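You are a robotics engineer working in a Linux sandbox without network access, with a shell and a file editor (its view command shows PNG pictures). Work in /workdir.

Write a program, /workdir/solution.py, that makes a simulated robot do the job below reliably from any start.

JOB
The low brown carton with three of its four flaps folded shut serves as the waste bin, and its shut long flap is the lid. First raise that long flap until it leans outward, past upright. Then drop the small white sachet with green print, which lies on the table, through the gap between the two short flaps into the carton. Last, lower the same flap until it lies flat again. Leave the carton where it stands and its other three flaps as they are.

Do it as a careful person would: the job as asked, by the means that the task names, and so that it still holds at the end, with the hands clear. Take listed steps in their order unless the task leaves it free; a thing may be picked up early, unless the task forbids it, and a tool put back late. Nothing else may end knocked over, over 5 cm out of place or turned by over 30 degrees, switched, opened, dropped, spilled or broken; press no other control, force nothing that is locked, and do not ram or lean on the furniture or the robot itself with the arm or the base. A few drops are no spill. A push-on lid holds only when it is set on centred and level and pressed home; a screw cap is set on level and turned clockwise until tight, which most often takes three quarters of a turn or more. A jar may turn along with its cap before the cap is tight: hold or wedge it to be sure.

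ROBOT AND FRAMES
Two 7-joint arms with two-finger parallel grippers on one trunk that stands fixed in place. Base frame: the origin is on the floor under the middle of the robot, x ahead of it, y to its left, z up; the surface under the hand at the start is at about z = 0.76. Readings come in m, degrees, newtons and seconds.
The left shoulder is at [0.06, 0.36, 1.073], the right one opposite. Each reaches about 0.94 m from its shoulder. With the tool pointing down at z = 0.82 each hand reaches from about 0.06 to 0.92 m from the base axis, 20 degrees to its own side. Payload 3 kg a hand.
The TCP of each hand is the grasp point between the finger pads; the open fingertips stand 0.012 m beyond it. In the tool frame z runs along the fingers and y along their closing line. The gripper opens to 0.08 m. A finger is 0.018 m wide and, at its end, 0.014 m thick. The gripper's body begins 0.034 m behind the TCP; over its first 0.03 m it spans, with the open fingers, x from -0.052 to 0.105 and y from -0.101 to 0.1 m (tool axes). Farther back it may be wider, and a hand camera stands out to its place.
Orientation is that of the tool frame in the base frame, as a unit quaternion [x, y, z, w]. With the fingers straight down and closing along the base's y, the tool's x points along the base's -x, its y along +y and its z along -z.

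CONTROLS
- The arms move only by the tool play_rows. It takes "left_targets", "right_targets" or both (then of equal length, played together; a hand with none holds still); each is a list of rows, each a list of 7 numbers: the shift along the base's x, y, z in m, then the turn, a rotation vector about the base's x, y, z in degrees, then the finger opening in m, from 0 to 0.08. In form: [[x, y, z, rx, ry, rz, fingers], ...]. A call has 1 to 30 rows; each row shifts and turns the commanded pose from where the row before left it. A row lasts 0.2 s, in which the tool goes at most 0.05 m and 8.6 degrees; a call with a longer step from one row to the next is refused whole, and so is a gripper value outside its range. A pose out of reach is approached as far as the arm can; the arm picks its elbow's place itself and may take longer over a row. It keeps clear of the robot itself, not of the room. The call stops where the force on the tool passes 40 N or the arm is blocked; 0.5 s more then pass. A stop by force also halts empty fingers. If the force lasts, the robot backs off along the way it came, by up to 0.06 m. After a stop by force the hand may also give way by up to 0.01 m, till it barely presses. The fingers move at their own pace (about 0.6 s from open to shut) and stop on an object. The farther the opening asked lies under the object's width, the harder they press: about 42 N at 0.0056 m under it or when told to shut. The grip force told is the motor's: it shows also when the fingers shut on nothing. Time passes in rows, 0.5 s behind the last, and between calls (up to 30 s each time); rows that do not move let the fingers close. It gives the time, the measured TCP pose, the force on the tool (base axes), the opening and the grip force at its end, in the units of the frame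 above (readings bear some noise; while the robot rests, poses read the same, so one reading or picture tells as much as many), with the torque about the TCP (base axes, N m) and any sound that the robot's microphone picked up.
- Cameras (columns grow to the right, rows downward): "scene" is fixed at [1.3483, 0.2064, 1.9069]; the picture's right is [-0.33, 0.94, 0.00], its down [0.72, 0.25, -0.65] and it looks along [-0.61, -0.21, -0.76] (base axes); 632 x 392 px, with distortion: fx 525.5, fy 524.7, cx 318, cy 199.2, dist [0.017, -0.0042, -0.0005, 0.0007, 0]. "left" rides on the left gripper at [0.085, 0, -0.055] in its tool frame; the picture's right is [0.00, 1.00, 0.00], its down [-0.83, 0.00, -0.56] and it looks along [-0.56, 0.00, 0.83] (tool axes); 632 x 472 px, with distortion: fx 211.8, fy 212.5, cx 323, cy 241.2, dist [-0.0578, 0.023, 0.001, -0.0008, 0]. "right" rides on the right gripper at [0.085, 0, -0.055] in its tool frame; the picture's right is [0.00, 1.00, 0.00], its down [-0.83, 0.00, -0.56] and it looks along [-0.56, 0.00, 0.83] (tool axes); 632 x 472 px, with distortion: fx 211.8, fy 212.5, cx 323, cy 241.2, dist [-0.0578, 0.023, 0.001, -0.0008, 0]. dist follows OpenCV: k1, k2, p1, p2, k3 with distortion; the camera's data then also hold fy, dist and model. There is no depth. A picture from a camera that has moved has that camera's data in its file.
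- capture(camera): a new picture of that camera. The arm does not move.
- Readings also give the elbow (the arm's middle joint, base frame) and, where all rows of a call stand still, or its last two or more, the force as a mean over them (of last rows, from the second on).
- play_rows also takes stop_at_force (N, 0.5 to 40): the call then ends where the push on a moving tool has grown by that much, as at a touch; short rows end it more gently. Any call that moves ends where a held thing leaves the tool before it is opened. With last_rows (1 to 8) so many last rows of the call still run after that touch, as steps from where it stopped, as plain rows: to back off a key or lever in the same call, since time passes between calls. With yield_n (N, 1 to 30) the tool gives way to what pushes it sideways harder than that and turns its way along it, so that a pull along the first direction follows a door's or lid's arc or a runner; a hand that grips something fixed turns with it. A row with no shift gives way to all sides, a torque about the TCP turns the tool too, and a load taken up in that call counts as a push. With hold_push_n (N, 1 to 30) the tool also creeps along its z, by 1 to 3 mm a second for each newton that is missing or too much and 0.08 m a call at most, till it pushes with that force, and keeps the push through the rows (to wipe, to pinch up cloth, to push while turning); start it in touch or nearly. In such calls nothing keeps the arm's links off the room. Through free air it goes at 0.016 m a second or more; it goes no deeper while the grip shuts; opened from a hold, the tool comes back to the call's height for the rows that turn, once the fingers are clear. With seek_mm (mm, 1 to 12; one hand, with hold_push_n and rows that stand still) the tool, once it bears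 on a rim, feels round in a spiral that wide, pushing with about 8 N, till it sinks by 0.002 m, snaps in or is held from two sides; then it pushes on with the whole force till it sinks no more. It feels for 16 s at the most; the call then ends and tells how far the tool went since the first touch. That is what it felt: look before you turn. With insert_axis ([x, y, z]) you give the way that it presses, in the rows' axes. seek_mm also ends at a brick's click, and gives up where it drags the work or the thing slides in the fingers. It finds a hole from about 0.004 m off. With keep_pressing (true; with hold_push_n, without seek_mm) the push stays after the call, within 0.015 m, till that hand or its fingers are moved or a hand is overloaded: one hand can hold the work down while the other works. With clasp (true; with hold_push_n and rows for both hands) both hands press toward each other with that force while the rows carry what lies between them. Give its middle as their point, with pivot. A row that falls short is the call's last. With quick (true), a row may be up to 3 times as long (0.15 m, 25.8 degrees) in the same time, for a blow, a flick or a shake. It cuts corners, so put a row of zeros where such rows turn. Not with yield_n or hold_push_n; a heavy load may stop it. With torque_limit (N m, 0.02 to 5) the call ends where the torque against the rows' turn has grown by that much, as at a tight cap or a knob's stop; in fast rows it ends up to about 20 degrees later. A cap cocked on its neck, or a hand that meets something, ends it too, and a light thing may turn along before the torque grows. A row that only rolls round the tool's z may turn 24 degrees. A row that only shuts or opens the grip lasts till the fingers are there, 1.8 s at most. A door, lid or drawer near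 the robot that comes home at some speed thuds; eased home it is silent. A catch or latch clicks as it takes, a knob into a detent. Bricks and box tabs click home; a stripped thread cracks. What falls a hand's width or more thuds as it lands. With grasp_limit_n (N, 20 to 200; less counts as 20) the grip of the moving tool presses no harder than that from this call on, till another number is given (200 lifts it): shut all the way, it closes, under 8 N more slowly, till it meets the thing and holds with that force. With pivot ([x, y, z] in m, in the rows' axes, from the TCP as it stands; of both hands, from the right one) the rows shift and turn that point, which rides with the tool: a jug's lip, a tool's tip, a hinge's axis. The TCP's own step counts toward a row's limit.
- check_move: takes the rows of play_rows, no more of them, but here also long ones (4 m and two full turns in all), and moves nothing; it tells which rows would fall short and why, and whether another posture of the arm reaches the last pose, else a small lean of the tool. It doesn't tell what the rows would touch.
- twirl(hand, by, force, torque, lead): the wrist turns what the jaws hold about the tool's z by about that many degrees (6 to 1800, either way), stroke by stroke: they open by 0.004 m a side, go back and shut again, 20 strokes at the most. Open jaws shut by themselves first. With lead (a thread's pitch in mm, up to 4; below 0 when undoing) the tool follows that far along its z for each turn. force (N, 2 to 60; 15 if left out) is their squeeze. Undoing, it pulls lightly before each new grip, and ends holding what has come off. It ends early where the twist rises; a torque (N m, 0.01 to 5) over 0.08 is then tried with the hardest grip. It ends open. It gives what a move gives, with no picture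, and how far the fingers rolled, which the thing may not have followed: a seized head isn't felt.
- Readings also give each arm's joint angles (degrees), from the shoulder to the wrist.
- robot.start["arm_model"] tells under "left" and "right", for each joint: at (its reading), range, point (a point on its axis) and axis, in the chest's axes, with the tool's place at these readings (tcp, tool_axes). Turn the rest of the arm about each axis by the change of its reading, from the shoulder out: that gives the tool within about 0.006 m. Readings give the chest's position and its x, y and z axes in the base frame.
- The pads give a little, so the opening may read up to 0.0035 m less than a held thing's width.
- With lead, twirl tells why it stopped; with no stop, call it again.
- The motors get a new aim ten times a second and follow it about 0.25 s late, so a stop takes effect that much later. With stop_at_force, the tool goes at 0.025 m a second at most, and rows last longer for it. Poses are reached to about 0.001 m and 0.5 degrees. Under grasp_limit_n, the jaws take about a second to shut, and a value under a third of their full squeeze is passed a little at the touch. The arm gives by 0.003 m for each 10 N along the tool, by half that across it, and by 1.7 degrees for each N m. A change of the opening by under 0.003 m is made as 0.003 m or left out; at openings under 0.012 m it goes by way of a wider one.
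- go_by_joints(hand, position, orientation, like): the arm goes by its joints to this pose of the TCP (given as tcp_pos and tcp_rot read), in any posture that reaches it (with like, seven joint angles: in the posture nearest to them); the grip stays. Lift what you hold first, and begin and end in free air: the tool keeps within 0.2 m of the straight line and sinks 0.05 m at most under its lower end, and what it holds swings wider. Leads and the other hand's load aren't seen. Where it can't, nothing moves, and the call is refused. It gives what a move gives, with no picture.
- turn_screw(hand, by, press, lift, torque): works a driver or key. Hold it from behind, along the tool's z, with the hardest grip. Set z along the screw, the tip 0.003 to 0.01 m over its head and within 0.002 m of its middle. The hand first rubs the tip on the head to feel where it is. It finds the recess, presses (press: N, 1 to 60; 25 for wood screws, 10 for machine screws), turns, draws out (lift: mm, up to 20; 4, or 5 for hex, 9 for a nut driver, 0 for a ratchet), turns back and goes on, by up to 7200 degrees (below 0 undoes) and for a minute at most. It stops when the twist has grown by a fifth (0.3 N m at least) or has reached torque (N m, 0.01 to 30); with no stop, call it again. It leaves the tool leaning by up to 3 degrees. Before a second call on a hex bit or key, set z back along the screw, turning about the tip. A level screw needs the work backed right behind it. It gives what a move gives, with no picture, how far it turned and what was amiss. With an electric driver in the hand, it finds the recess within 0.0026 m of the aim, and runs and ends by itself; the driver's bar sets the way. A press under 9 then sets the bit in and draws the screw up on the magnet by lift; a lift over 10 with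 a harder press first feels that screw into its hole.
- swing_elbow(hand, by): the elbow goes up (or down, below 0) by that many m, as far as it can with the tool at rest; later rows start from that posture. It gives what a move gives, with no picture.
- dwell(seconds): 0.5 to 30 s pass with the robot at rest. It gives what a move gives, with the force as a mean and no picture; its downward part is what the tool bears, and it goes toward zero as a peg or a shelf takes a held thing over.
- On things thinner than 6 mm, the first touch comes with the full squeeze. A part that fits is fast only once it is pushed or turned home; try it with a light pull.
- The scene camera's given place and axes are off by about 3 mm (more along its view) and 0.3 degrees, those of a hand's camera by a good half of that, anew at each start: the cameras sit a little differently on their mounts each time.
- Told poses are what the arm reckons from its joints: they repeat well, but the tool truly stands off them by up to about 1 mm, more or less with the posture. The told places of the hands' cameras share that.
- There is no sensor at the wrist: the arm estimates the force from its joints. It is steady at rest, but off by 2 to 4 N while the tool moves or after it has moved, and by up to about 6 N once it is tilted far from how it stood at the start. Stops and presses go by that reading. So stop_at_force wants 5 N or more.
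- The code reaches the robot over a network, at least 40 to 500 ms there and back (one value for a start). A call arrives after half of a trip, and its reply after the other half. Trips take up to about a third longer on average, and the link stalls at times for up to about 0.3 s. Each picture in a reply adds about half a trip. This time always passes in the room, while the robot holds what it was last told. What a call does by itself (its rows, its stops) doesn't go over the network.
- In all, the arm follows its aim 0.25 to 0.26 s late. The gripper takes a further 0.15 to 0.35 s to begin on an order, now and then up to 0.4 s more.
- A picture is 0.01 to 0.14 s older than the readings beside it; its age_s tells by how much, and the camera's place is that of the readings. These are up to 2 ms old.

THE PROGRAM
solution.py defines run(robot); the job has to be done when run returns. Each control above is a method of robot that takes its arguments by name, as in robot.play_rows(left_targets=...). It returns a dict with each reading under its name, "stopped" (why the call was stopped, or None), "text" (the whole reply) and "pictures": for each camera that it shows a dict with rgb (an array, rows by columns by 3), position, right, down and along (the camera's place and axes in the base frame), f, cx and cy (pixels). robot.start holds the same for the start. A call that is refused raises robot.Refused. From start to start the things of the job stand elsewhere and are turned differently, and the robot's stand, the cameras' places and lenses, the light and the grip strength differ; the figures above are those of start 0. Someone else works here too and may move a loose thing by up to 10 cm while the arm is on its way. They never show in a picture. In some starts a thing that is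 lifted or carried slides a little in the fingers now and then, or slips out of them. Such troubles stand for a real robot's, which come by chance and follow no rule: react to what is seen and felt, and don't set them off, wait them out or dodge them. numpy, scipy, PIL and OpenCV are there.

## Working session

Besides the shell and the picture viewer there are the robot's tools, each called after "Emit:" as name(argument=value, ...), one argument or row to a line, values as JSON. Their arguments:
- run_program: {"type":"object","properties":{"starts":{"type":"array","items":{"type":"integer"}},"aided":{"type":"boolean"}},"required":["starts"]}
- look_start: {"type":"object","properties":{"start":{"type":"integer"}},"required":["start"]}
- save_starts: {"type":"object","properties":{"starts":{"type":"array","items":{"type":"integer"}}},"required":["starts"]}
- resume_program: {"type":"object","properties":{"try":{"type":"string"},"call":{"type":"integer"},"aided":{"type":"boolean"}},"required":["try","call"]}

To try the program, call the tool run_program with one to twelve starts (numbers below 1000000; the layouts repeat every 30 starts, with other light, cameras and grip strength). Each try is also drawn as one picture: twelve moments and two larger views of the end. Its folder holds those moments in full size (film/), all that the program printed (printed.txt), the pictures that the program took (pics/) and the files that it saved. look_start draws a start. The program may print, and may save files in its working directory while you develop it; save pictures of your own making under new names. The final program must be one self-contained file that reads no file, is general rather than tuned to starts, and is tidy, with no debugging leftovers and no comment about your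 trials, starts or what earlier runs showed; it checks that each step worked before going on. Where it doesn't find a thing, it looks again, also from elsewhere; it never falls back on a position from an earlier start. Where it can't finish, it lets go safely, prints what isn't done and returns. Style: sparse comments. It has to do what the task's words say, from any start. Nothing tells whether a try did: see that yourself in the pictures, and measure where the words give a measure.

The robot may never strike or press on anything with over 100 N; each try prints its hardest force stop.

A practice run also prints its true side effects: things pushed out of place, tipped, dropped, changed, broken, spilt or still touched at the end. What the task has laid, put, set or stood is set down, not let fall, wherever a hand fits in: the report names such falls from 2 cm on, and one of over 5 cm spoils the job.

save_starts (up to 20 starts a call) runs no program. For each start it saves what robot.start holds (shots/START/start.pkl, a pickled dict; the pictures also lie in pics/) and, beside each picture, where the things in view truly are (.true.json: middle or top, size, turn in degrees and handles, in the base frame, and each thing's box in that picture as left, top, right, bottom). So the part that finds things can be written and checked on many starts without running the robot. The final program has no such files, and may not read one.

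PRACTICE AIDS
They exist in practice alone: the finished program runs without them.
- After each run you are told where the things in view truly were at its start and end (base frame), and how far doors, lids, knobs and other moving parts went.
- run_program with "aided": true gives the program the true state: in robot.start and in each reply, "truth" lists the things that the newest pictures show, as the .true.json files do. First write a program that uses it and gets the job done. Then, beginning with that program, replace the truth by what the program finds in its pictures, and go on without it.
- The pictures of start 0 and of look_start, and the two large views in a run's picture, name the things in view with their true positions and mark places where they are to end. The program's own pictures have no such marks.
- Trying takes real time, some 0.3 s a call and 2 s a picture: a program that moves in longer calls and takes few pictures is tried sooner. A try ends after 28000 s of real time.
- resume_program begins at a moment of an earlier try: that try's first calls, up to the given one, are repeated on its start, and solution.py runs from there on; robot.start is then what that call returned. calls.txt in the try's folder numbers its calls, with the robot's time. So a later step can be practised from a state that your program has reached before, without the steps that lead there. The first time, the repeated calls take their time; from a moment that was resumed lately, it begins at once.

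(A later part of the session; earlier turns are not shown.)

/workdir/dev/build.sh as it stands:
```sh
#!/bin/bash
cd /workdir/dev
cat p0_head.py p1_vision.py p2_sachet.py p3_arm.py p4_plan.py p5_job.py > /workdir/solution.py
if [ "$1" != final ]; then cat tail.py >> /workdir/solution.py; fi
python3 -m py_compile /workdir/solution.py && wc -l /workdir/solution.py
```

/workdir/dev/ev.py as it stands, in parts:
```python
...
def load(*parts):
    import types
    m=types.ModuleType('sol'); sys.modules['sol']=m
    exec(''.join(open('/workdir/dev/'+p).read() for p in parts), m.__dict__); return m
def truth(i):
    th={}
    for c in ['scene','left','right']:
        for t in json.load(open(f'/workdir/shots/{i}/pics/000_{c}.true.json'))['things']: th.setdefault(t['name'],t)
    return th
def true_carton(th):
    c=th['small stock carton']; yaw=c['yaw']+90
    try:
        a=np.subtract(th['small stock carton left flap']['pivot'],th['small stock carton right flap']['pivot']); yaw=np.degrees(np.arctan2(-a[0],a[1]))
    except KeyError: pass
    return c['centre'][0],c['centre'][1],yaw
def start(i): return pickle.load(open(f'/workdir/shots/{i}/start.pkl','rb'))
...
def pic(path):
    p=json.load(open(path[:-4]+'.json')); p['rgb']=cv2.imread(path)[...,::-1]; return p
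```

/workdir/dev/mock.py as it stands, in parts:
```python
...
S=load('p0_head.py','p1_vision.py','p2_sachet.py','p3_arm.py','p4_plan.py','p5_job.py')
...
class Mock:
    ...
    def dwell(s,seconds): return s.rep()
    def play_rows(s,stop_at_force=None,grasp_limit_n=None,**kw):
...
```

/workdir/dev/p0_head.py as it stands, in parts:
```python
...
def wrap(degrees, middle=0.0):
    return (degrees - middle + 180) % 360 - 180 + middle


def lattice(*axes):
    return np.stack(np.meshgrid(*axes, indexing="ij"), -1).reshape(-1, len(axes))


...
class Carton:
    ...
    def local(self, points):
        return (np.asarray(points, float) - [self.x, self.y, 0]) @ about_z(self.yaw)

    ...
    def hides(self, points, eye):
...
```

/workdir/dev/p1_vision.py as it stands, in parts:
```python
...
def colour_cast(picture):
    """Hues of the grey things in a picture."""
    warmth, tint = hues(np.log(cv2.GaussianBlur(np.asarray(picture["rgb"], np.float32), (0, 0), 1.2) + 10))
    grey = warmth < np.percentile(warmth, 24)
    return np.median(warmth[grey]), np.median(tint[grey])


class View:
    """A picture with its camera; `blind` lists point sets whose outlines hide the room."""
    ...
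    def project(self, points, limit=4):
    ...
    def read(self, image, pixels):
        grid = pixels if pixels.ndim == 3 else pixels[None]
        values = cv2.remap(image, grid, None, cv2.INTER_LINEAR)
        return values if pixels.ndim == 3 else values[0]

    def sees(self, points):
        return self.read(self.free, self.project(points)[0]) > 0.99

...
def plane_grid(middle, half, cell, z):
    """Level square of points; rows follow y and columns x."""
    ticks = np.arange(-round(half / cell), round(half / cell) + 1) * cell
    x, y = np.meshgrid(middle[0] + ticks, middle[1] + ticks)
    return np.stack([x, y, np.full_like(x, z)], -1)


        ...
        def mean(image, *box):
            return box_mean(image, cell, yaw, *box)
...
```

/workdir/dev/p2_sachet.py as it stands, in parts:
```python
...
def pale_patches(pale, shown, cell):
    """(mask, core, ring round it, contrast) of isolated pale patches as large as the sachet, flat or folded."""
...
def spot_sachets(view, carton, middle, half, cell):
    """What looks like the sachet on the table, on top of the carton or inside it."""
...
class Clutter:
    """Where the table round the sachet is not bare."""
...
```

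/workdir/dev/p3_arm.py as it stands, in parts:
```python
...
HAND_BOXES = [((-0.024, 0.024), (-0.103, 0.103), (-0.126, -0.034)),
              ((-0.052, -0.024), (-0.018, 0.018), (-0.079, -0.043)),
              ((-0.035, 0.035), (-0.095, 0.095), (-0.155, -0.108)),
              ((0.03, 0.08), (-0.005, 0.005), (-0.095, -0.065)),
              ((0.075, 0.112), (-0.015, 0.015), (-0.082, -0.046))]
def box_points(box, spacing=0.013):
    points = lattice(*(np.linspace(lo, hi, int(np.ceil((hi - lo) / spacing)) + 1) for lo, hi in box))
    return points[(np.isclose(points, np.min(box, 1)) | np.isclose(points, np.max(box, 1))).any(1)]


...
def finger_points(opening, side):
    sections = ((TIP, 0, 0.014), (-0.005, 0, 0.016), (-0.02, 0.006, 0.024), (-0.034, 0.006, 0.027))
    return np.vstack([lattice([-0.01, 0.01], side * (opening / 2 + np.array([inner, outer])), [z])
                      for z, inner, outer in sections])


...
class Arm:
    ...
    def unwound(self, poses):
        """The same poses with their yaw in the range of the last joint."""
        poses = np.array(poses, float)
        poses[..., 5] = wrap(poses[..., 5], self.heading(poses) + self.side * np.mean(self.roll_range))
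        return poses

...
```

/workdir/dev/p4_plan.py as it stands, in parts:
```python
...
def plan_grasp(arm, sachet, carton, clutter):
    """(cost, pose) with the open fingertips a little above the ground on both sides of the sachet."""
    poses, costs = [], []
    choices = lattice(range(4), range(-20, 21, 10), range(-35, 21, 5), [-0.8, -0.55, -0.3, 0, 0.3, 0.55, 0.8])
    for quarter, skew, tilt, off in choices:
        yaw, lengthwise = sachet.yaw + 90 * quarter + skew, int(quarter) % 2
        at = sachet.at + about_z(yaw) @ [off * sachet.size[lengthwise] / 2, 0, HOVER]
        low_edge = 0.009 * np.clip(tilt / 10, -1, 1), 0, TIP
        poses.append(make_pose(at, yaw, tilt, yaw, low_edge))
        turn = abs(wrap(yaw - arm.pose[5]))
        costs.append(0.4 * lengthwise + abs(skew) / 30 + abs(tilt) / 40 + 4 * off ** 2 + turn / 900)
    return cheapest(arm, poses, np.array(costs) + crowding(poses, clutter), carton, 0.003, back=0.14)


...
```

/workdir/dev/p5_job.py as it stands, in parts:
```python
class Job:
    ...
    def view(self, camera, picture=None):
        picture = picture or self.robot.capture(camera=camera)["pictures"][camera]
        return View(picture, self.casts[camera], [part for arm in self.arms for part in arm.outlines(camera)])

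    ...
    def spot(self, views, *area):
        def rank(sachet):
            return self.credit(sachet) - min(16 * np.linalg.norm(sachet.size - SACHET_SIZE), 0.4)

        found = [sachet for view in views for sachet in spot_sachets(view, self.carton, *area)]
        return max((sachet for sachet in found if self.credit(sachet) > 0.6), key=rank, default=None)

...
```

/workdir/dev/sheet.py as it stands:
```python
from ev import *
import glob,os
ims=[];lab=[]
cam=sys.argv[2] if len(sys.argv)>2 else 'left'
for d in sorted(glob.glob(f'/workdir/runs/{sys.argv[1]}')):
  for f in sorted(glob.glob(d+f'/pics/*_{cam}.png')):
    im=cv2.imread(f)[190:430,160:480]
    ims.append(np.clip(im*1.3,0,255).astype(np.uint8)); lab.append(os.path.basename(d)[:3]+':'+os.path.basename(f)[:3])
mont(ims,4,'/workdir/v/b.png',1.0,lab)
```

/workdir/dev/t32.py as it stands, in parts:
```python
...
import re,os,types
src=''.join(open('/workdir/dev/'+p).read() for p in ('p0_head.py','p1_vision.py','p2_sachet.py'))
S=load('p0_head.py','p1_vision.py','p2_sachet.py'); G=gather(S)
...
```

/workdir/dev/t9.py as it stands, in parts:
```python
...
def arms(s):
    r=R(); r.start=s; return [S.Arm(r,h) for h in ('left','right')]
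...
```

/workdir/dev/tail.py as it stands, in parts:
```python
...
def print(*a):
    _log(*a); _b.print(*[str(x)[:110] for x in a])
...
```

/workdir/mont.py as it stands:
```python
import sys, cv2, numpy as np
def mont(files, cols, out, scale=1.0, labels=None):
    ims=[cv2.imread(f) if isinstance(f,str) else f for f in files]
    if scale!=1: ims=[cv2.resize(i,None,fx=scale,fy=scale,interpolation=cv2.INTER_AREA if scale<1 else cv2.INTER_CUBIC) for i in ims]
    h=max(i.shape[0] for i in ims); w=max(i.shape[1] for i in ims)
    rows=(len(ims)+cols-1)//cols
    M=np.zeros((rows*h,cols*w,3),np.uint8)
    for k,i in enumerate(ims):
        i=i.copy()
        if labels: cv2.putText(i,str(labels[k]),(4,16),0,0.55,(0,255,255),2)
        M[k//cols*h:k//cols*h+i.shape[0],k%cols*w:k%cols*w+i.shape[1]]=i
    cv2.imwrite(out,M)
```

Emit:
resume_program(
  try="022_start9004",
  call=37,
)

```text
start 9004: the program ran to its end; ended at 97 s after 15 calls; force stops 0; side effects: none; picture: runs/024_start9004/film.png
truly, at the start (base frame, m): small stock carton back flap middle [0.695, -0.164, 0.912], turned to -90.0 degrees (shut -90.0, open 60.0); fennel sachet middle [0.801, 0.092, 0.763]; small stock carton middle [0.626, -0.16, 0.833], turned -93.0 degrees; small stock carton right flap middle [0.619, -0.278, 0.907], turned to -90.0 degrees (shut -90.0, open 60.0); small stock carton front flap middle [0.43, -0.148, 0.946], turned to 60.0 degrees (shut -90.0, open 60.0); small stock carton left flap middle [0.633, -0.042, 0.907], turned to -90.0 degrees (shut -90.0, open 60.0); thin parcel tape roll middle [0.55, 0.2, 0.778], turned -90.0 degrees; small kraft card middle [0.754, 0.428, 0.852], turned -90.0 degrees
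truly, at the end (base frame, m): small stock carton back flap middle [0.802, -0.171, 0.967], turned to 35.8 degrees (shut -90.0, open 60.0); fennel sachet middle [0.654, -0.137, 0.78]; small stock carton middle [0.626, -0.16, 0.833], turned -93.0 degrees; small stock carton right flap middle [0.619, -0.278, 0.907], turned to -90.0 degrees (shut -90.0, open 60.0); small stock carton left flap middle [0.633, -0.042, 0.907], turned to -90.0 degrees (shut -90.0, open 60.0); small stock carton front flap middle [0.43, -0.148, 0.946], turned to 60.0 degrees (shut -90.0, open 60.0); narrow foam corner middle [0.814, -0.507, 0.822], turned 146.0 degrees; small kraft card middle [1.022, -0.182, 0.791], turned -88.0 degrees; medium kraft card middle [1.027, -0.222, 0.769], turned -89.0 degrees; small kraft card middle [1.064, -0.181, 0.838], turned -88.0 degrees; thin parcel tape roll middle [0.55, 0.2, 0.778], turned -90.0 degrees; foam corner with cards middle [1.041, -0.181, 0.829], turned 92.0 degrees; medium kraft card middle [1.057, -0.196, 0.768], turned -90.0 degrees
truly, parts that move: small stock carton back flap turns from -90 (shut) to 60 (open) degrees: -90 at the start, -90 to 35.8 on the way, 35.8 at the end; small stock carton right flap turns from -90 (shut) to 60 (open) degrees: -90 at the start, -90 to -90 on the way, -90 at the end; small stock carton front flap turns from -90 (shut) to 60 (open) degrees: 60 at the start, 60 to 60 on the way, 60 at the end; small stock carton left flap turns from -90 (shut) to 60 (open) degrees: -90 at the start, -90 to -90 on the way, -90 at the end
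start
plain shake
quick shake None
twist None
sideways None
jaws
[0.6607, -0.1691, 0.9599] [0.728, 0.685, 0.001, -0.002]
```

```bash
cd /workdir/runs; cut -c1-60 022_start9002/calls.txt | sed -n '18,40p' | tr '\n' ';'
```

```text
18 38.7 s capture;19 40.7 s play_rows;20 41.1 s capture;21 41.6 s capture;22 46.7 s play_rows;23 47.1 s capture;24 50.2 s play_rows;25 52.4 s play_rows;26 53.5 s play_rows;27 58.2 s play_rows;28 61.1 s play_rows;29 62.5 s play_rows;30 65.0 s play_rows;31 66.3 s play_rows;32 66.6 s capture;33 67.2 s capture;34 73.9 s play_rows;35 75.7 s play_rows;36 78.3 s play_rows;37 80.6 s play_rows;38 84.9 s play_rows;39 88.0 s play_rows;40 88.3 s capture;
```

Emit:
resume_program(
  try="022_start9002",
  call=35,
)

```text
start 9002: the program ran to its end; ended at 100 s after 15 calls; force stops 0; side effects: none; picture: runs/025_start9002/film.png
truly, at the start (base frame, m): small stock carton back flap middle [0.657, -0.177, 0.912], turned to -90.0 degrees (shut -90.0, open 60.0); fennel sachet middle [0.751, 0.092, 0.763]; small stock carton middle [0.588, -0.171, 0.833], turned -95.0 degrees; small stock carton right flap middle [0.577, -0.289, 0.907], turned to -90.0 degrees (shut -90.0, open 60.0); small stock carton front flap middle [0.393, -0.153, 0.946], turned to 60.0 degrees (shut -90.0, open 60.0); small stock carton left flap middle [0.599, -0.053, 0.907], turned to -90.0 degrees (shut -90.0, open 60.0)
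truly, at the end (base frame, m): small stock carton back flap middle [0.765, -0.188, 0.967], turned to 36.9 degrees (shut -90.0, open 60.0); fennel sachet middle [0.548, -0.174, 0.775]; small stock carton middle [0.588, -0.171, 0.833], turned -95.0 degrees; small stock carton left flap middle [0.599, -0.053, 0.907], turned to -90.0 degrees (shut -90.0, open 60.0); small stock carton right flap middle [0.577, -0.289, 0.907], turned to -90.0 degrees (shut -90.0, open 60.0); small stock carton front flap middle [0.393, -0.153, 0.946], turned to 60.0 degrees (shut -90.0, open 60.0); narrow foam corner middle [0.764, -0.506, 0.822], turned 146.0 degrees; small kraft card middle [0.972, -0.182, 0.791], turned -88.0 degrees; thin parcel tape roll middle [0.5, 0.2, 0.778], turned -90.0 degrees; medium kraft card middle [0.977, -0.221, 0.769], turned -89.0 degrees; small kraft card middle [1.014, -0.18, 0.838], turned -88.0 degrees
truly, parts that move: small stock carton back flap turns from -90 (shut) to 60 (open) degrees: -90 at the start, -90 to 36.9 on the way, 36.9 at the end; small stock carton right flap turns from -90 (shut) to 60 (open) degrees: -90 at the start, -90 to -90 on the way, -90 at the end; small stock carton front flap turns from -90 (shut) to 60 (open) degrees: 60 at the start, 60 to 60 on the way, 60 at the end; small stock carton left flap turns from -90 (shut) to 60 (open) degrees: -90 at the start, -90 to -90 on the way, -90 at the end
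start
plain shake
quick shake None
twist None
sideways None
jaws
[0.5894, -0.17, 0.9594] [0.739, 0.674, 0.004, 0.0]
```

```bash
cd /workdir/dev; sed -i 's/^mont(ims,4,.*/mont(ims,int(sys.argv[3]) if len(sys.argv)>3 else 4,"\/workdir\/v\/b.png",float(sys.argv[4]) if len(sys.argv)>4 else 1.0,lab)/' sheet.py; python3 sheet.py '02[45]*' left 4
```

```text
(no output)
```

View /workdir/v/b.png

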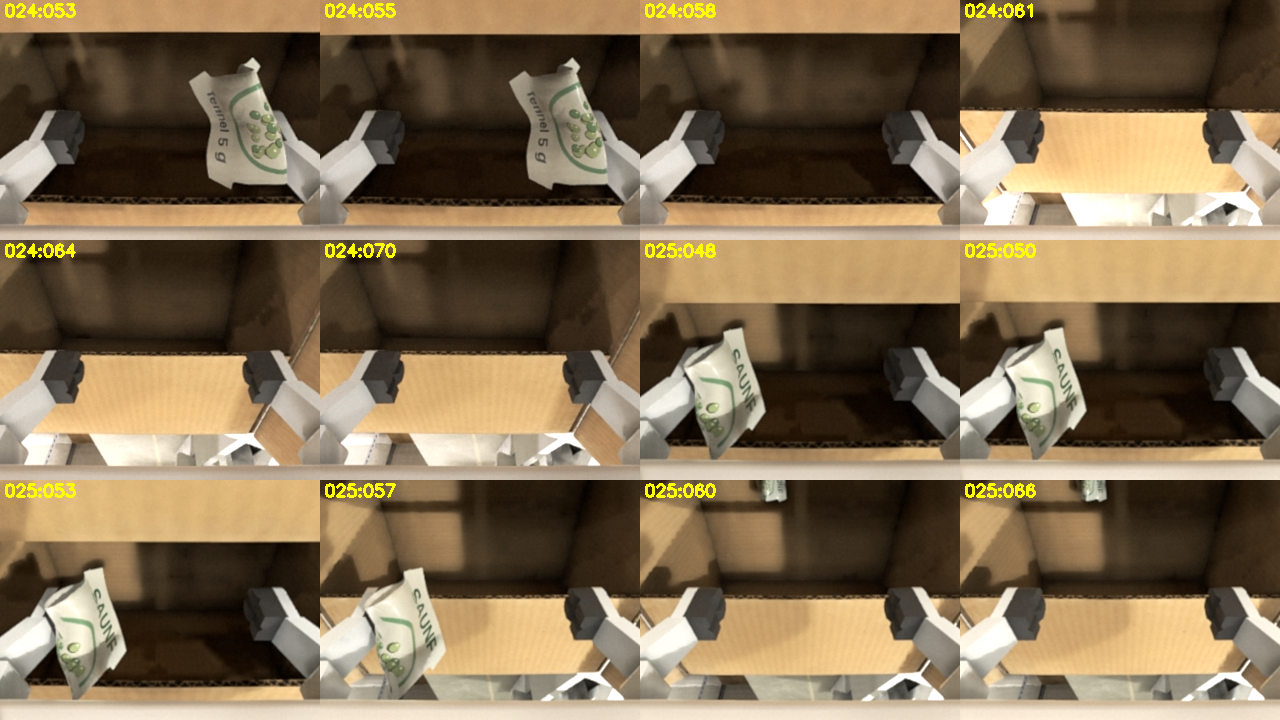

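```bash
cd /workdir; cat > solution.py <<'E'
def run(robot):
    def rows(r,**k): return robot.play_rows(left_targets=r,**k)
    for w in (0.03,0.02,0.012,0.007):
        t=robot.dwell(seconds=0.5)['clock']
        r=rows([[0,0,0,0,0,0,w]]*5,grasp_limit_n=200)
        a=r['left_opening'],r['left_grip_force'],round(r['clock']-t,1)
        rows([[0,0,0.02,0,0,0,w]]*2)
        robot.capture(camera='left')
        r=rows([[0,0,0.04,0,0,0,w],[0,0,-0.04,0,0,0,w]]*4)
        robot.capture(camera='left')
        print(w,a,r['left_opening'],r['left_grip_force'])
        rows([[0,0,-0.01,0,0,0,w]]*3+[[0,0,-0.003,0,0,0,w]]*3)
        rows([[0,0,0,0,0,0,0.08]])
        rows([[0,0,-0.001,0,0,0,0.08]])
        robot.capture(camera='left')
E
```

```text
(no output)
```

Emit:
resume_program(
  try="022_start9004",
  call=29,
)

```text
start 9004: the program ran to its end; ended at 107 s after 40 calls; force stops 0; side effects: none; picture: runs/026_start9004/film.png
truly, at the start (base frame, m): small stock carton back flap middle [0.695, -0.164, 0.912], turned to -90.0 degrees (shut -90.0, open 60.0); fennel sachet middle [0.801, 0.092, 0.763]; small stock carton middle [0.626, -0.16, 0.833], turned -93.0 degrees; small stock carton right flap middle [0.619, -0.278, 0.907], turned to -90.0 degrees (shut -90.0, open 60.0); small stock carton front flap middle [0.43, -0.148, 0.946], turned to 60.0 degrees (shut -90.0, open 60.0); small stock carton left flap middle [0.633, -0.042, 0.907], turned to -90.0 degrees (shut -90.0, open 60.0); thin parcel tape roll middle [0.55, 0.2, 0.778], turned -90.0 degrees; small kraft card middle [0.754, 0.428, 0.852], turned -90.0 degrees
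truly, at the end (base frame, m): small stock carton back flap middle [0.802, -0.171, 0.967], turned to 35.7 degrees (shut -90.0, open 60.0); fennel sachet middle [0.802, 0.094, 0.768]; small stock carton middle [0.626, -0.16, 0.833], turned -93.0 degrees; medium kraft card middle [0.965, 0.148, 0.763], turned -114.0 degrees; medium kraft card middle [0.94, 0.193, 0.761], turned -94.0 degrees; medium kraft card middle [0.975, 0.184, 0.762], turned -111.0 degrees; small stock carton left flap middle [0.633, -0.042, 0.907], turned to -90.0 degrees (shut -90.0, open 60.0); thin parcel tape roll middle [0.55, 0.2, 0.778], turned -90.0 degrees; small kraft card middle [1.022, -0.182, 0.791], turned -88.0 degrees; small kraft card middle [0.754, 0.428, 0.852], turned -90.0 degrees; medium card bundle middle [0.815, 0.455, 0.796], turned -96.0 degrees; medium card bundle middle [0.832, 0.453, 0.81], turned -98.0 degrees; medium kraft card middle [1.053, 0.356, 0.812], turned -88.0 degrees; foam corner with cards middle [1.041, -0.181, 0.829], turned 92.0 degrees; large card bundle middle [0.803, 0.467, 0.767], turned -80.0 degrees; medium card bundle middle [0.794, 0.465, 0.826], turned -83.0 degrees
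truly, parts that move: small stock carton back flap turns from -90 (shut) to 60 (open) degrees: -90 at the start, -90 to 35.7 on the way, 35.7 at the end; small stock carton right flap turns from -90 (shut) to 60 (open) degrees: -90 at the start, -90 to -90 on the way, -90 at the end; small stock carton front flap turns from -90 (shut) to 60 (open) degrees: 60 at the start, 60 to 60 on the way, 60 at the end; small stock carton left flap turns from -90 (shut) to 60 (open) degrees: -90 at the start, -90 to -90 on the way, -90 at the end
0.03 (0.0296, 0.1, 3.1) 0.0296 0.0
0.02 (0.0196, 0.2, 2.3) 0.0196 0.0
0.012 (0.0116, 0.1, 2.7) 0.0116 0.1
0.007 (0.0072, 3.2, 2.4) 0.0068 1.2
```

```bash
cd /workdir/dev; python3 sheet.py '026*' left 6 0.66
```

```text
(no output)
```

View /workdir/v/b.png

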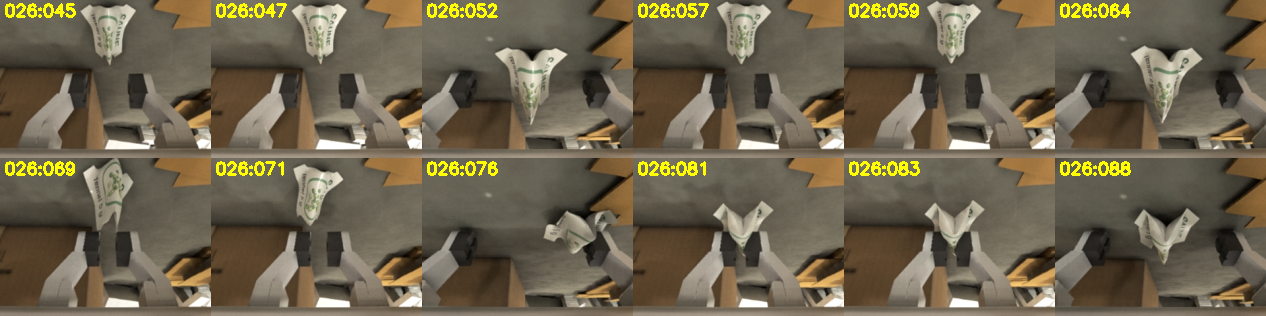

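```bash
cd /workdir/dev; ./build.sh final; cat t21.py | head -40; cat tail.py | head -80; cat mock.py | head -120
```

```text
1067 /workdir/solution.py
from mock import *
class R: pass
def one(i):
    r=R(); r.start=start(i); j=S.Job(r); th=truth(i); x,y,yaw=true_carton(th); t=np.array(th['fennel sachet']['centre'])
    vs=[j.view(c,p) for c,p in r.start['pictures'].items()]
    g=S.carton_guesses(vs,-90); c=S.find_carton(vs,-90)
    if not c: return i,None
    e=S.refine_carton(vs,c,(0.7,))[1]; j.carton=c
    F=[s for v in vs for s in S.spot_sachets(v,c,(c.x,c.y),0.7,0.003) if j.credit(s)>0.6]
    rank=lambda s: j.credit(s)-min(16*np.linalg.norm(s.size-S.SACHET_SIZE),0.4)
    T=[s for s in F if np.linalg.norm(s.at[:2]-t[:2])<0.025]; N=[s for s in F if np.linalg.norm(s.at[:2]-t[:2])>=0.025]
    b=max(T,key=rank,default=None)
    return i,np.hypot(c.x-x,c.y-y),abs(S.wrap(c.yaw-yaw)),g[0][1],e,b and rank(b) or 0,max(map(rank,N),default=0),b and np.linalg.norm(b.at[:2]-t[:2]) or 0
if __name__=='__main__':
    with Pool(2) as P: B=P.map(one,[*range(200,260),*range(40)])
    print('no carton',[b[0] for b in B if b[1] is None]); A=np.array([b for b in B if b[1] is not None],float)
    for k,n in enumerate('pos yaw colour edges true_rank false_rank err'.split(),1): print(n,np.round(np.percentile(A[:,k],[0,3,50,97,100]),3))
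    print('close',A[A[:,5]-A[:,6]<0.4][:,[0,5,6]].round(2).tolist())


# ---- development logging ----
import pickle as _pickle, builtins as _b
np.set_printoptions(precision=3, suppress=True, linewidth=250)
_T, _L, _V, _N = {}, [], [], [0]
def _log(*a): _L.append(" ".join(str(x) for x in a))
def print(*a):
    _log(*a); _b.print(*[str(x)[:110] for x in a])
def _truth(reply):
    for t in reply.get("truth", []) or []:
        _T[t["name"]] = t
def _g(n, k): return _T.get(n, {}).get(k)
def _state():
    if not _T: return ""
    return f"   TRUE {_g('small stock carton','centre')} {_g('small stock carton','yaw')} lid {_g('small stock carton back flap','now')} sachet {_g('fennel sachet','centre')}"
class _Spy:
    def __init__(self, robot):
        self._r, self.start, self.Refused = robot, robot.start, robot.Refused
        _truth(robot.start)
    def __getattr__(self, name):
        def call(**kw):
            reply = getattr(self._r, name)(**kw)
            _truth(reply); _N[0] += 1
            if name in ("play_rows", "go_by_joints"):
                h = kw.get("hand") or ("left" if "left_targets" in kw else "right")
                _log(f"   #{_N[0]} {h[0]} t{reply['clock']} n{len(kw.get(h+'_targets', []))} {reply[h+'_tcp_pos']} F{reply[h+'_contact_force']} o{reply[h+'_opening']} J{[round(j) for j in reply[h+'_joint angles']]}", (reply["stopped"] or "").replace("the force on the tool changed by as much as was asked", "touch")[:120].split(";")[0], [l for l in reply["text"].split("\n") if "sound" in l or "heard" in l] or "")
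            return reply
        return call
def _s(s): return s and f"{s.at} yaw {s.yaw:.0f} {s.size} {s.score:.2f} {'inside' if s.inside else ''}"
def _wrap(cls, name):
    f = getattr(cls, name)
    def g(self, *a, **k):
        if name not in ("locate_carton", "survey", "feel_for", "view", "look_again", "spot"): _log(">", name)
        r = f(self, *a, **k)
        if name in ("locate_carton", "survey"):
            c = self.carton; _log(f"  {name} {r is True} {c.x:.4f} {c.y:.4f} {c.yaw:.1f} lid {c.lid}", _state())
        if name == "view": _V.append(dict(n=_N[0], camera=a[0], picture={k: v for k, v in r.picture.items()}, free=r.free > 0, cast=self.casts[a[0]], truth=dict(_T), carton=self.carton and (self.carton.x, self.carton.y, self.carton.yaw, self.carton.lid)))
        if name == "feel_for": _log("  touch %.4f" % r)
        if name == "spot": _log("  spot", _s(r), _state())
        if name == "close_in": _log("  grasp", r[0].name, r[1], "clear %.3f" % r[0].clearance(r[1][None], self.carton)[0])
        return r
    setattr(cls, name, g)
for _n in "view spot locate_carton survey find_sachet raise_lid lower_lid close_in pick hold_aside set_down drop recover let_go".split():
    _wrap(Job, _n)
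_wrap(Arm, "feel_for")
_run = run
def run(robot):
    try:
        _run(_Spy(robot))
    finally:
        _log("END", _state())
        open("log.txt", "w").write("\n".join(_L) + "\n")
        if _T: _pickle.dump(_V, open("views.pkl", "wb"))
"""Kinematic mock: true state instead of pictures, perfect rows."""
from ev import *
from scipy.spatial.transform import Rotation
from multiprocessing import Pool
S=load('p0_head.py','p1_vision.py','p2_sachet.py','p3_arm.py','p4_plan.py','p5_job.py')
class Refused(Exception): pass
class Mock:
    Refused=Refused
    def __init__(s,i,dsach=(0,0,0),dcart=(0,0,0)):
        s.start=start(i); th=truth(i); x,y,yaw=true_carton(th); s.c0=S.Carton(x,y,yaw)
        s.c=S.Carton(x+dcart[0],y+dcart[1],yaw+dcart[2]); t=th['fennel sachet']
        s.s0=np.array([*t['centre'][:2],0.76]); s.sa=s.s0+[dsach[0],dsach[1],0]; s.syaw=175+dsach[2]; s.inside=False
        s.st={k:v for k,v in s.start.items() if k.startswith(('left_','right_'))}; s.held=None; s.n=0; s.minclear=1; s.maxs=0; s.notes=[]
    def rep(s,stopped=None): return dict(s.st,stopped=stopped)
    def dwell(s,seconds): return s.rep()
    def play_rows(s,stop_at_force=None,grasp_limit_n=None,**kw):
        (k,rows),=kw.items(); h=k.split('_')[0]; s.n+=1; arm=s.job.arms[h=='right']
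        p=np.array(s.st[h+'_tcp_pos'],float); r=Rotation.from_quat(s.st[h+'_tcp_rot']); stopped=None
        for row in rows:
            assert np.linalg.norm(row[:3])<=0.05 and np.linalg.norm(row[3:6])<=8.6,row
            p=p+row[:3]; r=Rotation.from_rotvec(row[3:6],degrees=True)*r
            s.st[h+'_tcp_pos']=p; s.st[h+'_tcp_rot']=r.as_quat(); arm.note(s.rep())
            s.maxs=max(s.maxs,arm.stretch(arm.pose[None])[0])
            if not s.job.swinging: s.minclear=min(s.minclear,arm.body_clearance(arm.pose[None],s.job.carton)[0]) if s.job.carton else 1
            ground=S.LID_TOP if s.c.covers(p) and s.job.swinging else 0.76
            if (stop_at_force==6 or stop_at_force==10) and arm.lowest()<ground+0.001: stopped='touch'; break
        o=rows[-1][6]
        if o<0.01:
            if s.held is None and np.linalg.norm(p[:2]-s.sa[:2])<0.05: s.held=h
            o=0.007 if s.held==h else 0
        elif s.held==h:
            s.held=None; s.sa=np.array([*p[:2],0.76]); s.inside=bool(s.c.covers(p)); s.notes.append('in' if s.inside else 'down')
        s.st[h+'_opening']=o
        return s.rep(stopped)
class V:
    def __init__(s,eye): s.eye=eye
    def sees(s,p): return np.ones(len(p),bool)
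class Job(S.Job):
    swinging=False
    def __init__(s,robot):
        super().__init__(robot); robot.job=s
        vs=[S.Job.view(s,c,p) for c,p in robot.start['pictures'].items()]; s.cl=S.Clutter(vs,robot.c0,robot.s0)
    def view(s,camera,picture=None): return V(np.array([1.3,0.2,1.9]))
    def first_look(s): s.carton=s.robot.c
    def locate_carton(s,views): return True
    def survey(s): s.park(); s.swinging=False; return [s.view('scene')]
    def swing_lid(s,f):
        s.swinging=True; s.robot.notes.append('up' if f<0 else 'dn'); return super().swing_lid(f)
    def spot(s,views,*a): m=s.robot; return S.Sachet(m.sa.copy(),m.syaw,np.array([0.059,0.046]),1.3,m.inside)
    def find_sachet(s):
        for views,area in s.outlooks():
            s.sachet=s.spot(views); s.dropped=s.sachet.inside; s.clutter=s.cl; return
    def pick(s): s.robot.notes.append('pick'); super().pick()
def one(args):
    m=Mock(*args); j=Job(m); t=time.time()
    try: j.work(); res='ok'
    except S.Trouble as e: res='FAIL '+str(e)
    return args,res,m.notes,m.n,round(m.minclear,3),round(m.maxs,3),np.round(m.c.local(m.s0+[*args[1][:2],0])[:2],3),np.round(m.s0[:2]+args[1][:2],3),round(time.time()-t)
if __name__=='__main__':
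    with Pool(6) as P:
        for r in P.imap(one,[(i,(0,0,0),(0,0,0)) for i in (map(int,sys.argv[1:]) if sys.argv[1:] else range(30))]): print(r[0][0],*r[1:])
```

```bash
cd /workdir/dev; cat > t36.py <<'E'
from mock import *
import types
src=''.join(open('/workdir/dev/'+p).read() for p in ('p0_head.py','p1_vision.py','p2_sachet.py','p3_arm.py','p4_plan.py','p5_job.py'))
def mod(w):
    M=types.ModuleType('sol'); sys.modules['sol']=M; exec(src.replace('0.4 * lengthwise',w),M.__dict__); return M
MS=[mod('0.4 * lengthwise'),mod('99 * lengthwise')]
class R: pass
def one(i):
    r=R(); r.start=start(i); j=S.Job(r); th=truth(i); c=S.Carton(*true_carton(th)); j.carton=c
    vs=[j.view(k,p) for k,p in r.start['pictures'].items()]
    s=j.spot(vs,(c.x,c.y),0.7,0.003); cl=S.Clutter(vs,c,s.at); arm=j.arms[0]; arm.pose=arm.unwound(arm.rest)
    out=f"{i:2d} loc {c.local(s.at)[:2].round(2)} x {s.at[0]:.2f} yaw {S.wrap(2*s.yaw)/2:4.0f}"
    for M in MS:
        for lid in (-90,35):
            cost,p=M.plan_grasp(arm,s,S.replace(c,lid=lid),cl)
            out+=' | '+('   -       ' if cost>50 else f"{cost:4.1f} {'L' if abs(np.sin(np.radians(p[5]-s.yaw)))>0.7 else 'X'} t{np.hypot(*p[3:5]):3.0f}")
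    return out
with Pool(2) as P:
    for r in P.map(one,range(30)): print(r)
E
python3 t36.py
```

```text
 0 loc [0.22 0.19] x 0.80 yaw   -4 |  1.0 X t  0 |  4.6 L t 35 |  1.0 X t  0 |    -       
 1 loc [0.18 0.23] x 0.80 yaw   -4 |  1.9 L t 10 |  2.0 L t 15 |  2.2 X t  0 |    -       
 2 loc [0.14 0.28] x 0.75 yaw   -4 |  1.0 L t  0 |  1.0 L t  0 |  2.5 X t  5 |    -       
 3 loc [0.13 0.22] x 0.75 yaw   -4 |  3.4 L t 20 |  3.4 L t 20 |    -        |    -       
 4 loc [0.16 0.26] x 0.80 yaw   -4 |  1.7 L t  0 |  1.7 L t  0 |  2.6 X t  0 |    -       
 5 loc [0.27 0.19] x 0.80 yaw   -4 |  0.9 X t  0 |  4.6 L t 35 |  0.9 X t  0 |    -       
 6 loc [0.2  0.17] x 0.80 yaw   -5 |  1.7 X t  0 |    -        |  1.7 X t  0 |    -       
 7 loc [0.16 0.28] x 0.71 yaw    0 |  1.0 L t  0 |  1.0 L t  0 |  1.5 X t  5 |  2.0 X t 20
 8 loc [0.28 0.22] x 0.75 yaw   -4 |  0.6 X t  0 |  2.9 L t 35 |  0.6 X t  0 |    -       
 9 loc [0.2  0.28] x 0.80 yaw   -4 |  1.1 X t  5 |  1.7 L t  0 |  1.1 X t  5 |    -       
10 loc [0.26 0.24] x 0.80 yaw   -4 |  0.9 X t  0 |  2.3 L t 35 |  0.9 X t  0 |    -       
11 loc [0.26 0.3 ] x 0.80 yaw   -4 |  0.6 X t 20 |  1.2 X t 30 |  0.6 X t 20 |  1.2 X t 30
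12 loc [0.21 0.27] x 0.70 yaw   -4 |  0.5 X t  0 |  1.3 L t  0 |  0.5 X t  0 |  2.5 X t  5
13 loc [0.28 0.22] x 0.70 yaw   -4 |  0.6 X t  0 |  2.4 L t 35 |  0.6 X t  0 |    -       
14 loc [0.16 0.26] x 0.80 yaw   -4 |  1.3 L t  0 |  1.4 L t  5 |  2.6 X t  0 |    -       
15 loc [0.13 0.24] x 0.80 yaw   -4 |  2.1 L t 20 |  2.1 L t 20 |    -        |    -       
16 loc [0.14 0.26] x 0.75 yaw   -4 |  1.0 L t  0 |  1.0 L t  0 |  3.2 X t 10 |    -       
17 loc [0.25 0.42] x 0.50 yaw   40 |  0.5 X t  0 |  0.5 X t  0 |  0.5 X t  0 |  0.5 X t  0
18 loc [0.19 0.17] x 0.80 yaw   -4 |  3.0 X t  0 |    -        |  3.0 X t  0 |    -       
19 loc [0.17 0.27] x 0.80 yaw   -4 |  1.7 L t  0 |  1.7 L t  0 |  2.2 X t  0 |    -       
20 loc [0.17 0.25] x 0.79 yaw   -4 |  1.5 L t  0 |  1.6 L t 15 |  1.7 X t  5 |    -       
21 loc [0.13 0.24] x 0.60 yaw   -4 |  2.3 L t 20 |  2.3 L t 20 |  4.2 X t 20 |  5.9 X t 20
22 loc [0.21 0.19] x 0.81 yaw   -5 |  1.7 X t  0 |  3.6 L t 35 |  1.7 X t  0 |    -       
23 loc [0.14 0.26] x 0.81 yaw   -5 |  1.3 L t  0 |  1.3 L t  5 |  4.4 X t  0 |    -       
24 loc [0.28 0.3 ] x 0.75 yaw   -4 |  0.6 X t  0 |  1.0 X t 20 |  0.6 X t  0 |  1.0 X t 20
25 loc [0.12 0.25] x 0.80 yaw   -4 |  1.9 L t 20 |  1.9 L t 20 |    -        |    -       
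26 loc [0.23 0.27] x 0.71 yaw   -5 |  0.6 X t  0 |  1.6 L t  0 |  0.6 X t  0 |  2.5 X t  0
27 loc [0.22 0.21] x 0.80 yaw   -4 |  0.7 X t  0 |  2.8 L t 35 |  0.7 X t  0 |    -       
28 loc [0.18 0.28] x 0.80 yaw   -4 |  1.3 L t  0 |  1.3 L t  0 |  1.3 X t  5 |  5.3 X t 20
29 loc [0.2 0.2] x 0.80 yaw    0 |  1.3 X t  0 |  3.6 L t 35 |  1.3 X t  0 |    -       
```

```bash
cd /workdir/dev; cat > t37.py <<'E'
from ev import *
S=load('p0_head.py','p1_vision.py','p2_sachet.py')
d='/workdir/runs/022_start9004/pics/'
c=S.Carton(*true_carton(truth(4)),35.0); t=np.array([0.509,0.385,0.76])
for n in ['067_left','069_left','072_left','086_scene','094_scene','096_left']:
    cam=n.split('_')[1]; view=S.View(pic(d+n+'.png'),S.colour_cast(pic(d+f'000_{cam}.png')))
    print(n,view.eye.round(2),'seen',view.sees(t[None]),view.project(t[None])[0].round())
    for cell in (0.002,0.003):
        print('   ',cell,[(s.at[:2].round(2).tolist(),round(float(s.score),2)) for s in S.spot_sachets(view,c,(0.6,0.2),0.45,cell) if s.score>0.3])
        grid=S.plane_grid(t,0.15,cell,0.765); shown=view.sees(grid)&~c.hides(grid,view.eye); px=view.project(grid)[0]
        pale,warmth,tint=(view.read(im,px) for im in (view.log[...,2],view.warmth,view.tint))
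        for mask,core,ring,contrast in S.pale_patches(pale,shown,cell):
            centre,size,yaw=cv2.minAreaRect(grid[mask][:,:2].astype(np.float32)); size=np.sort(size)[::-1]+cell
            if np.linalg.norm(centre-t[:2])<0.04 and cell==0.002: print('       ',size.round(3),'fill %.2f con %.2f warm %.2f green %.3f printed %.3f'%(mask.sum()*cell**2/size.prod(),contrast,np.median(warmth[core]),tint[core].mean()-0.2*max(np.median(warmth[core]),0),np.ptp(np.percentile(tint[core],[15,85]))))
E
python3 t37.py
```

```text
067_left [0.75 0.14 1.15] seen [ True] [[217. 280.]]
    0.002 []
        [0.036 0.032] fill 0.52 con -0.01 warm 0.05 green 0.006 printed 0.011
    0.003 [([0.86, 0.37], 0.5)]
069_left [0.45 0.16 1.15] seen [ True] [[183. 126.]]
    0.002 [([0.51, 0.39], 0.97), ([0.51, 0.39], 0.98)]
        [0.04  0.031] fill 0.72 con 0.49 warm 0.03 green 0.028 printed 0.057
        [0.038 0.029] fill 0.68 con 0.48 warm 0.03 green 0.028 printed 0.057
    0.003 [([0.51, 0.39], 0.92), ([0.51, 0.4], 0.93)]
072_left [0.76 0.39 1.15] seen [ True] [[331. 280.]]
    0.002 [([0.51, 0.4], 0.92)]
        [0.053 0.034] fill 0.53 con 0.34 warm 0.02 green 0.039 printed 0.039
        [0.022 0.018] fill 0.78 con 0.28 warm 0.02 green 0.039 printed 0.035
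    0.003 [([0.51, 0.39], 0.84)]
086_scene [1.15 0.21 1.56] seen [ True] [[515. 300.]]
    0.002 [([0.52, 0.4], 0.91)]
        [0.043 0.025] fill 0.62 con 0.34 warm 0.07 green 0.038 printed 0.039
    0.003 []
094_scene [1.15 0.21 1.56] seen [ True] [[515. 300.]]
    0.002 [([0.52, 0.4], 0.92)]
        [0.043 0.025] fill 0.60 con 0.33 warm 0.06 green 0.039 printed 0.047
    0.003 []
096_left [0.42 0.51 1.27] seen [ True] [[361. 161.]]
    0.002 [([0.51, 0.38], 1.06), ([0.51, 0.38], 1.09), ([0.51, 0.4], 0.89)]
        [0.052 0.042] fill 0.67 con 0.49 warm 0.03 green 0.036 printed 0.047
        [0.049 0.04 ] fill 0.66 con 0.52 warm 0.03 green 0.038 printed 0.046
        [0.038 0.019] fill 0.65 con 0.47 warm 0.02 green 0.032 printed 0.022
    0.003 [([0.51, 0.38], 1.04), ([0.51, 0.39], 1.07), ([0.51, 0.4], 0.94)]
```

```bash
cd /workdir/dev; cat > t38.py <<'E'
from ev import *
import glob,os
from scipy.spatial.transform import Rotation
S=load('p0_head.py','p1_vision.py','p2_sachet.py','p3_arm.py')
def toolview(f,cast):
    p=pic(f); A=np.array([p['right'],p['down'],p['along']]); B=np.array([[0,1,0],[-0.83,0,-0.56],[-0.56,0,0.83]]); B/=np.linalg.norm(B,axis=1)[:,None]
    R=A.T@B; o=np.array(p['position'])-R@S.CAMERA
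    W=lambda q: o+q@R.T
    parts=[S.finger_points(0.08,s)*[1.15,1,1] for s in (-1,1)]+[S.box_points(S.HAND_BOXES[0])]
    return S.View(p,cast,[W(q) for q in parts]),W,o
if __name__=='__main__':
  ims=[];lab=[]
  for d,src in (('024_start9004','022_start9004'),('025_start9002','022_start9002')):
    cast=S.colour_cast(pic(f'/workdir/runs/{src}/pics/000_left.png'))
    for f in sorted(glob.glob(f'/workdir/runs/{d}/pics/*_left.png'))[1:3]:
        v,W,o=toolview(f,cast)
        pts=W(S.lattice([0.01],np.arange(-0.06,0.06,0.001),np.arange(-0.02,0.045,0.001))); pts=pts[v.sees(pts)]; px=v.project(pts)[0]
        w,b=v.read(v.warmth,px),v.read(v.log[...,2],px); pale=0.8*b-1.4*w
        print(os.path.basename(f),o.round(3),'warm',np.percentile(w,[1,5,15,50]).round(2),'blue',np.percentile(b,[50,85,95,99]).round(2),'pale',(np.percentile(pale,[85,95,99])-np.median(pale)).round(2))
        im=np.clip(cv2.imread(f)*1.3,0,255).astype(np.uint8)
        for (x,y),q in zip(px,pale-np.median(pale)): im[int(y),int(x)]=(0,0,255) if q>1 else (255,0,0)
        ims.append(im[190:430,160:480]); lab.append(os.path.basename(f))
  mont(ims,4,'/workdir/v/b.png',1.0,lab)
E
python3 t38.py
```

```text
055_left.png [ 0.625 -0.17   0.899] warm [-0.    0.06  0.09  0.4 ] blue [3.51 4.37 4.71 4.97] pale [1.12 1.42 1.71]
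058_left.png [ 0.626 -0.17   0.9  ] warm [0.34 0.35 0.36 0.41] blue [3.47 3.74 3.94 3.99] pale [0.27 0.45 0.49]
050_left.png [ 0.59  -0.17   0.901] warm [0.03 0.05 0.41 0.45] blue [3.31 4.33 4.99 5.11] pale [0.82 1.89 2.01]
053_left.png [ 0.59  -0.17   0.901] warm [0.03 0.05 0.4  0.45] blue [3.32 4.34 5.   5.12] pale [0.81 1.89 2.  ]
```

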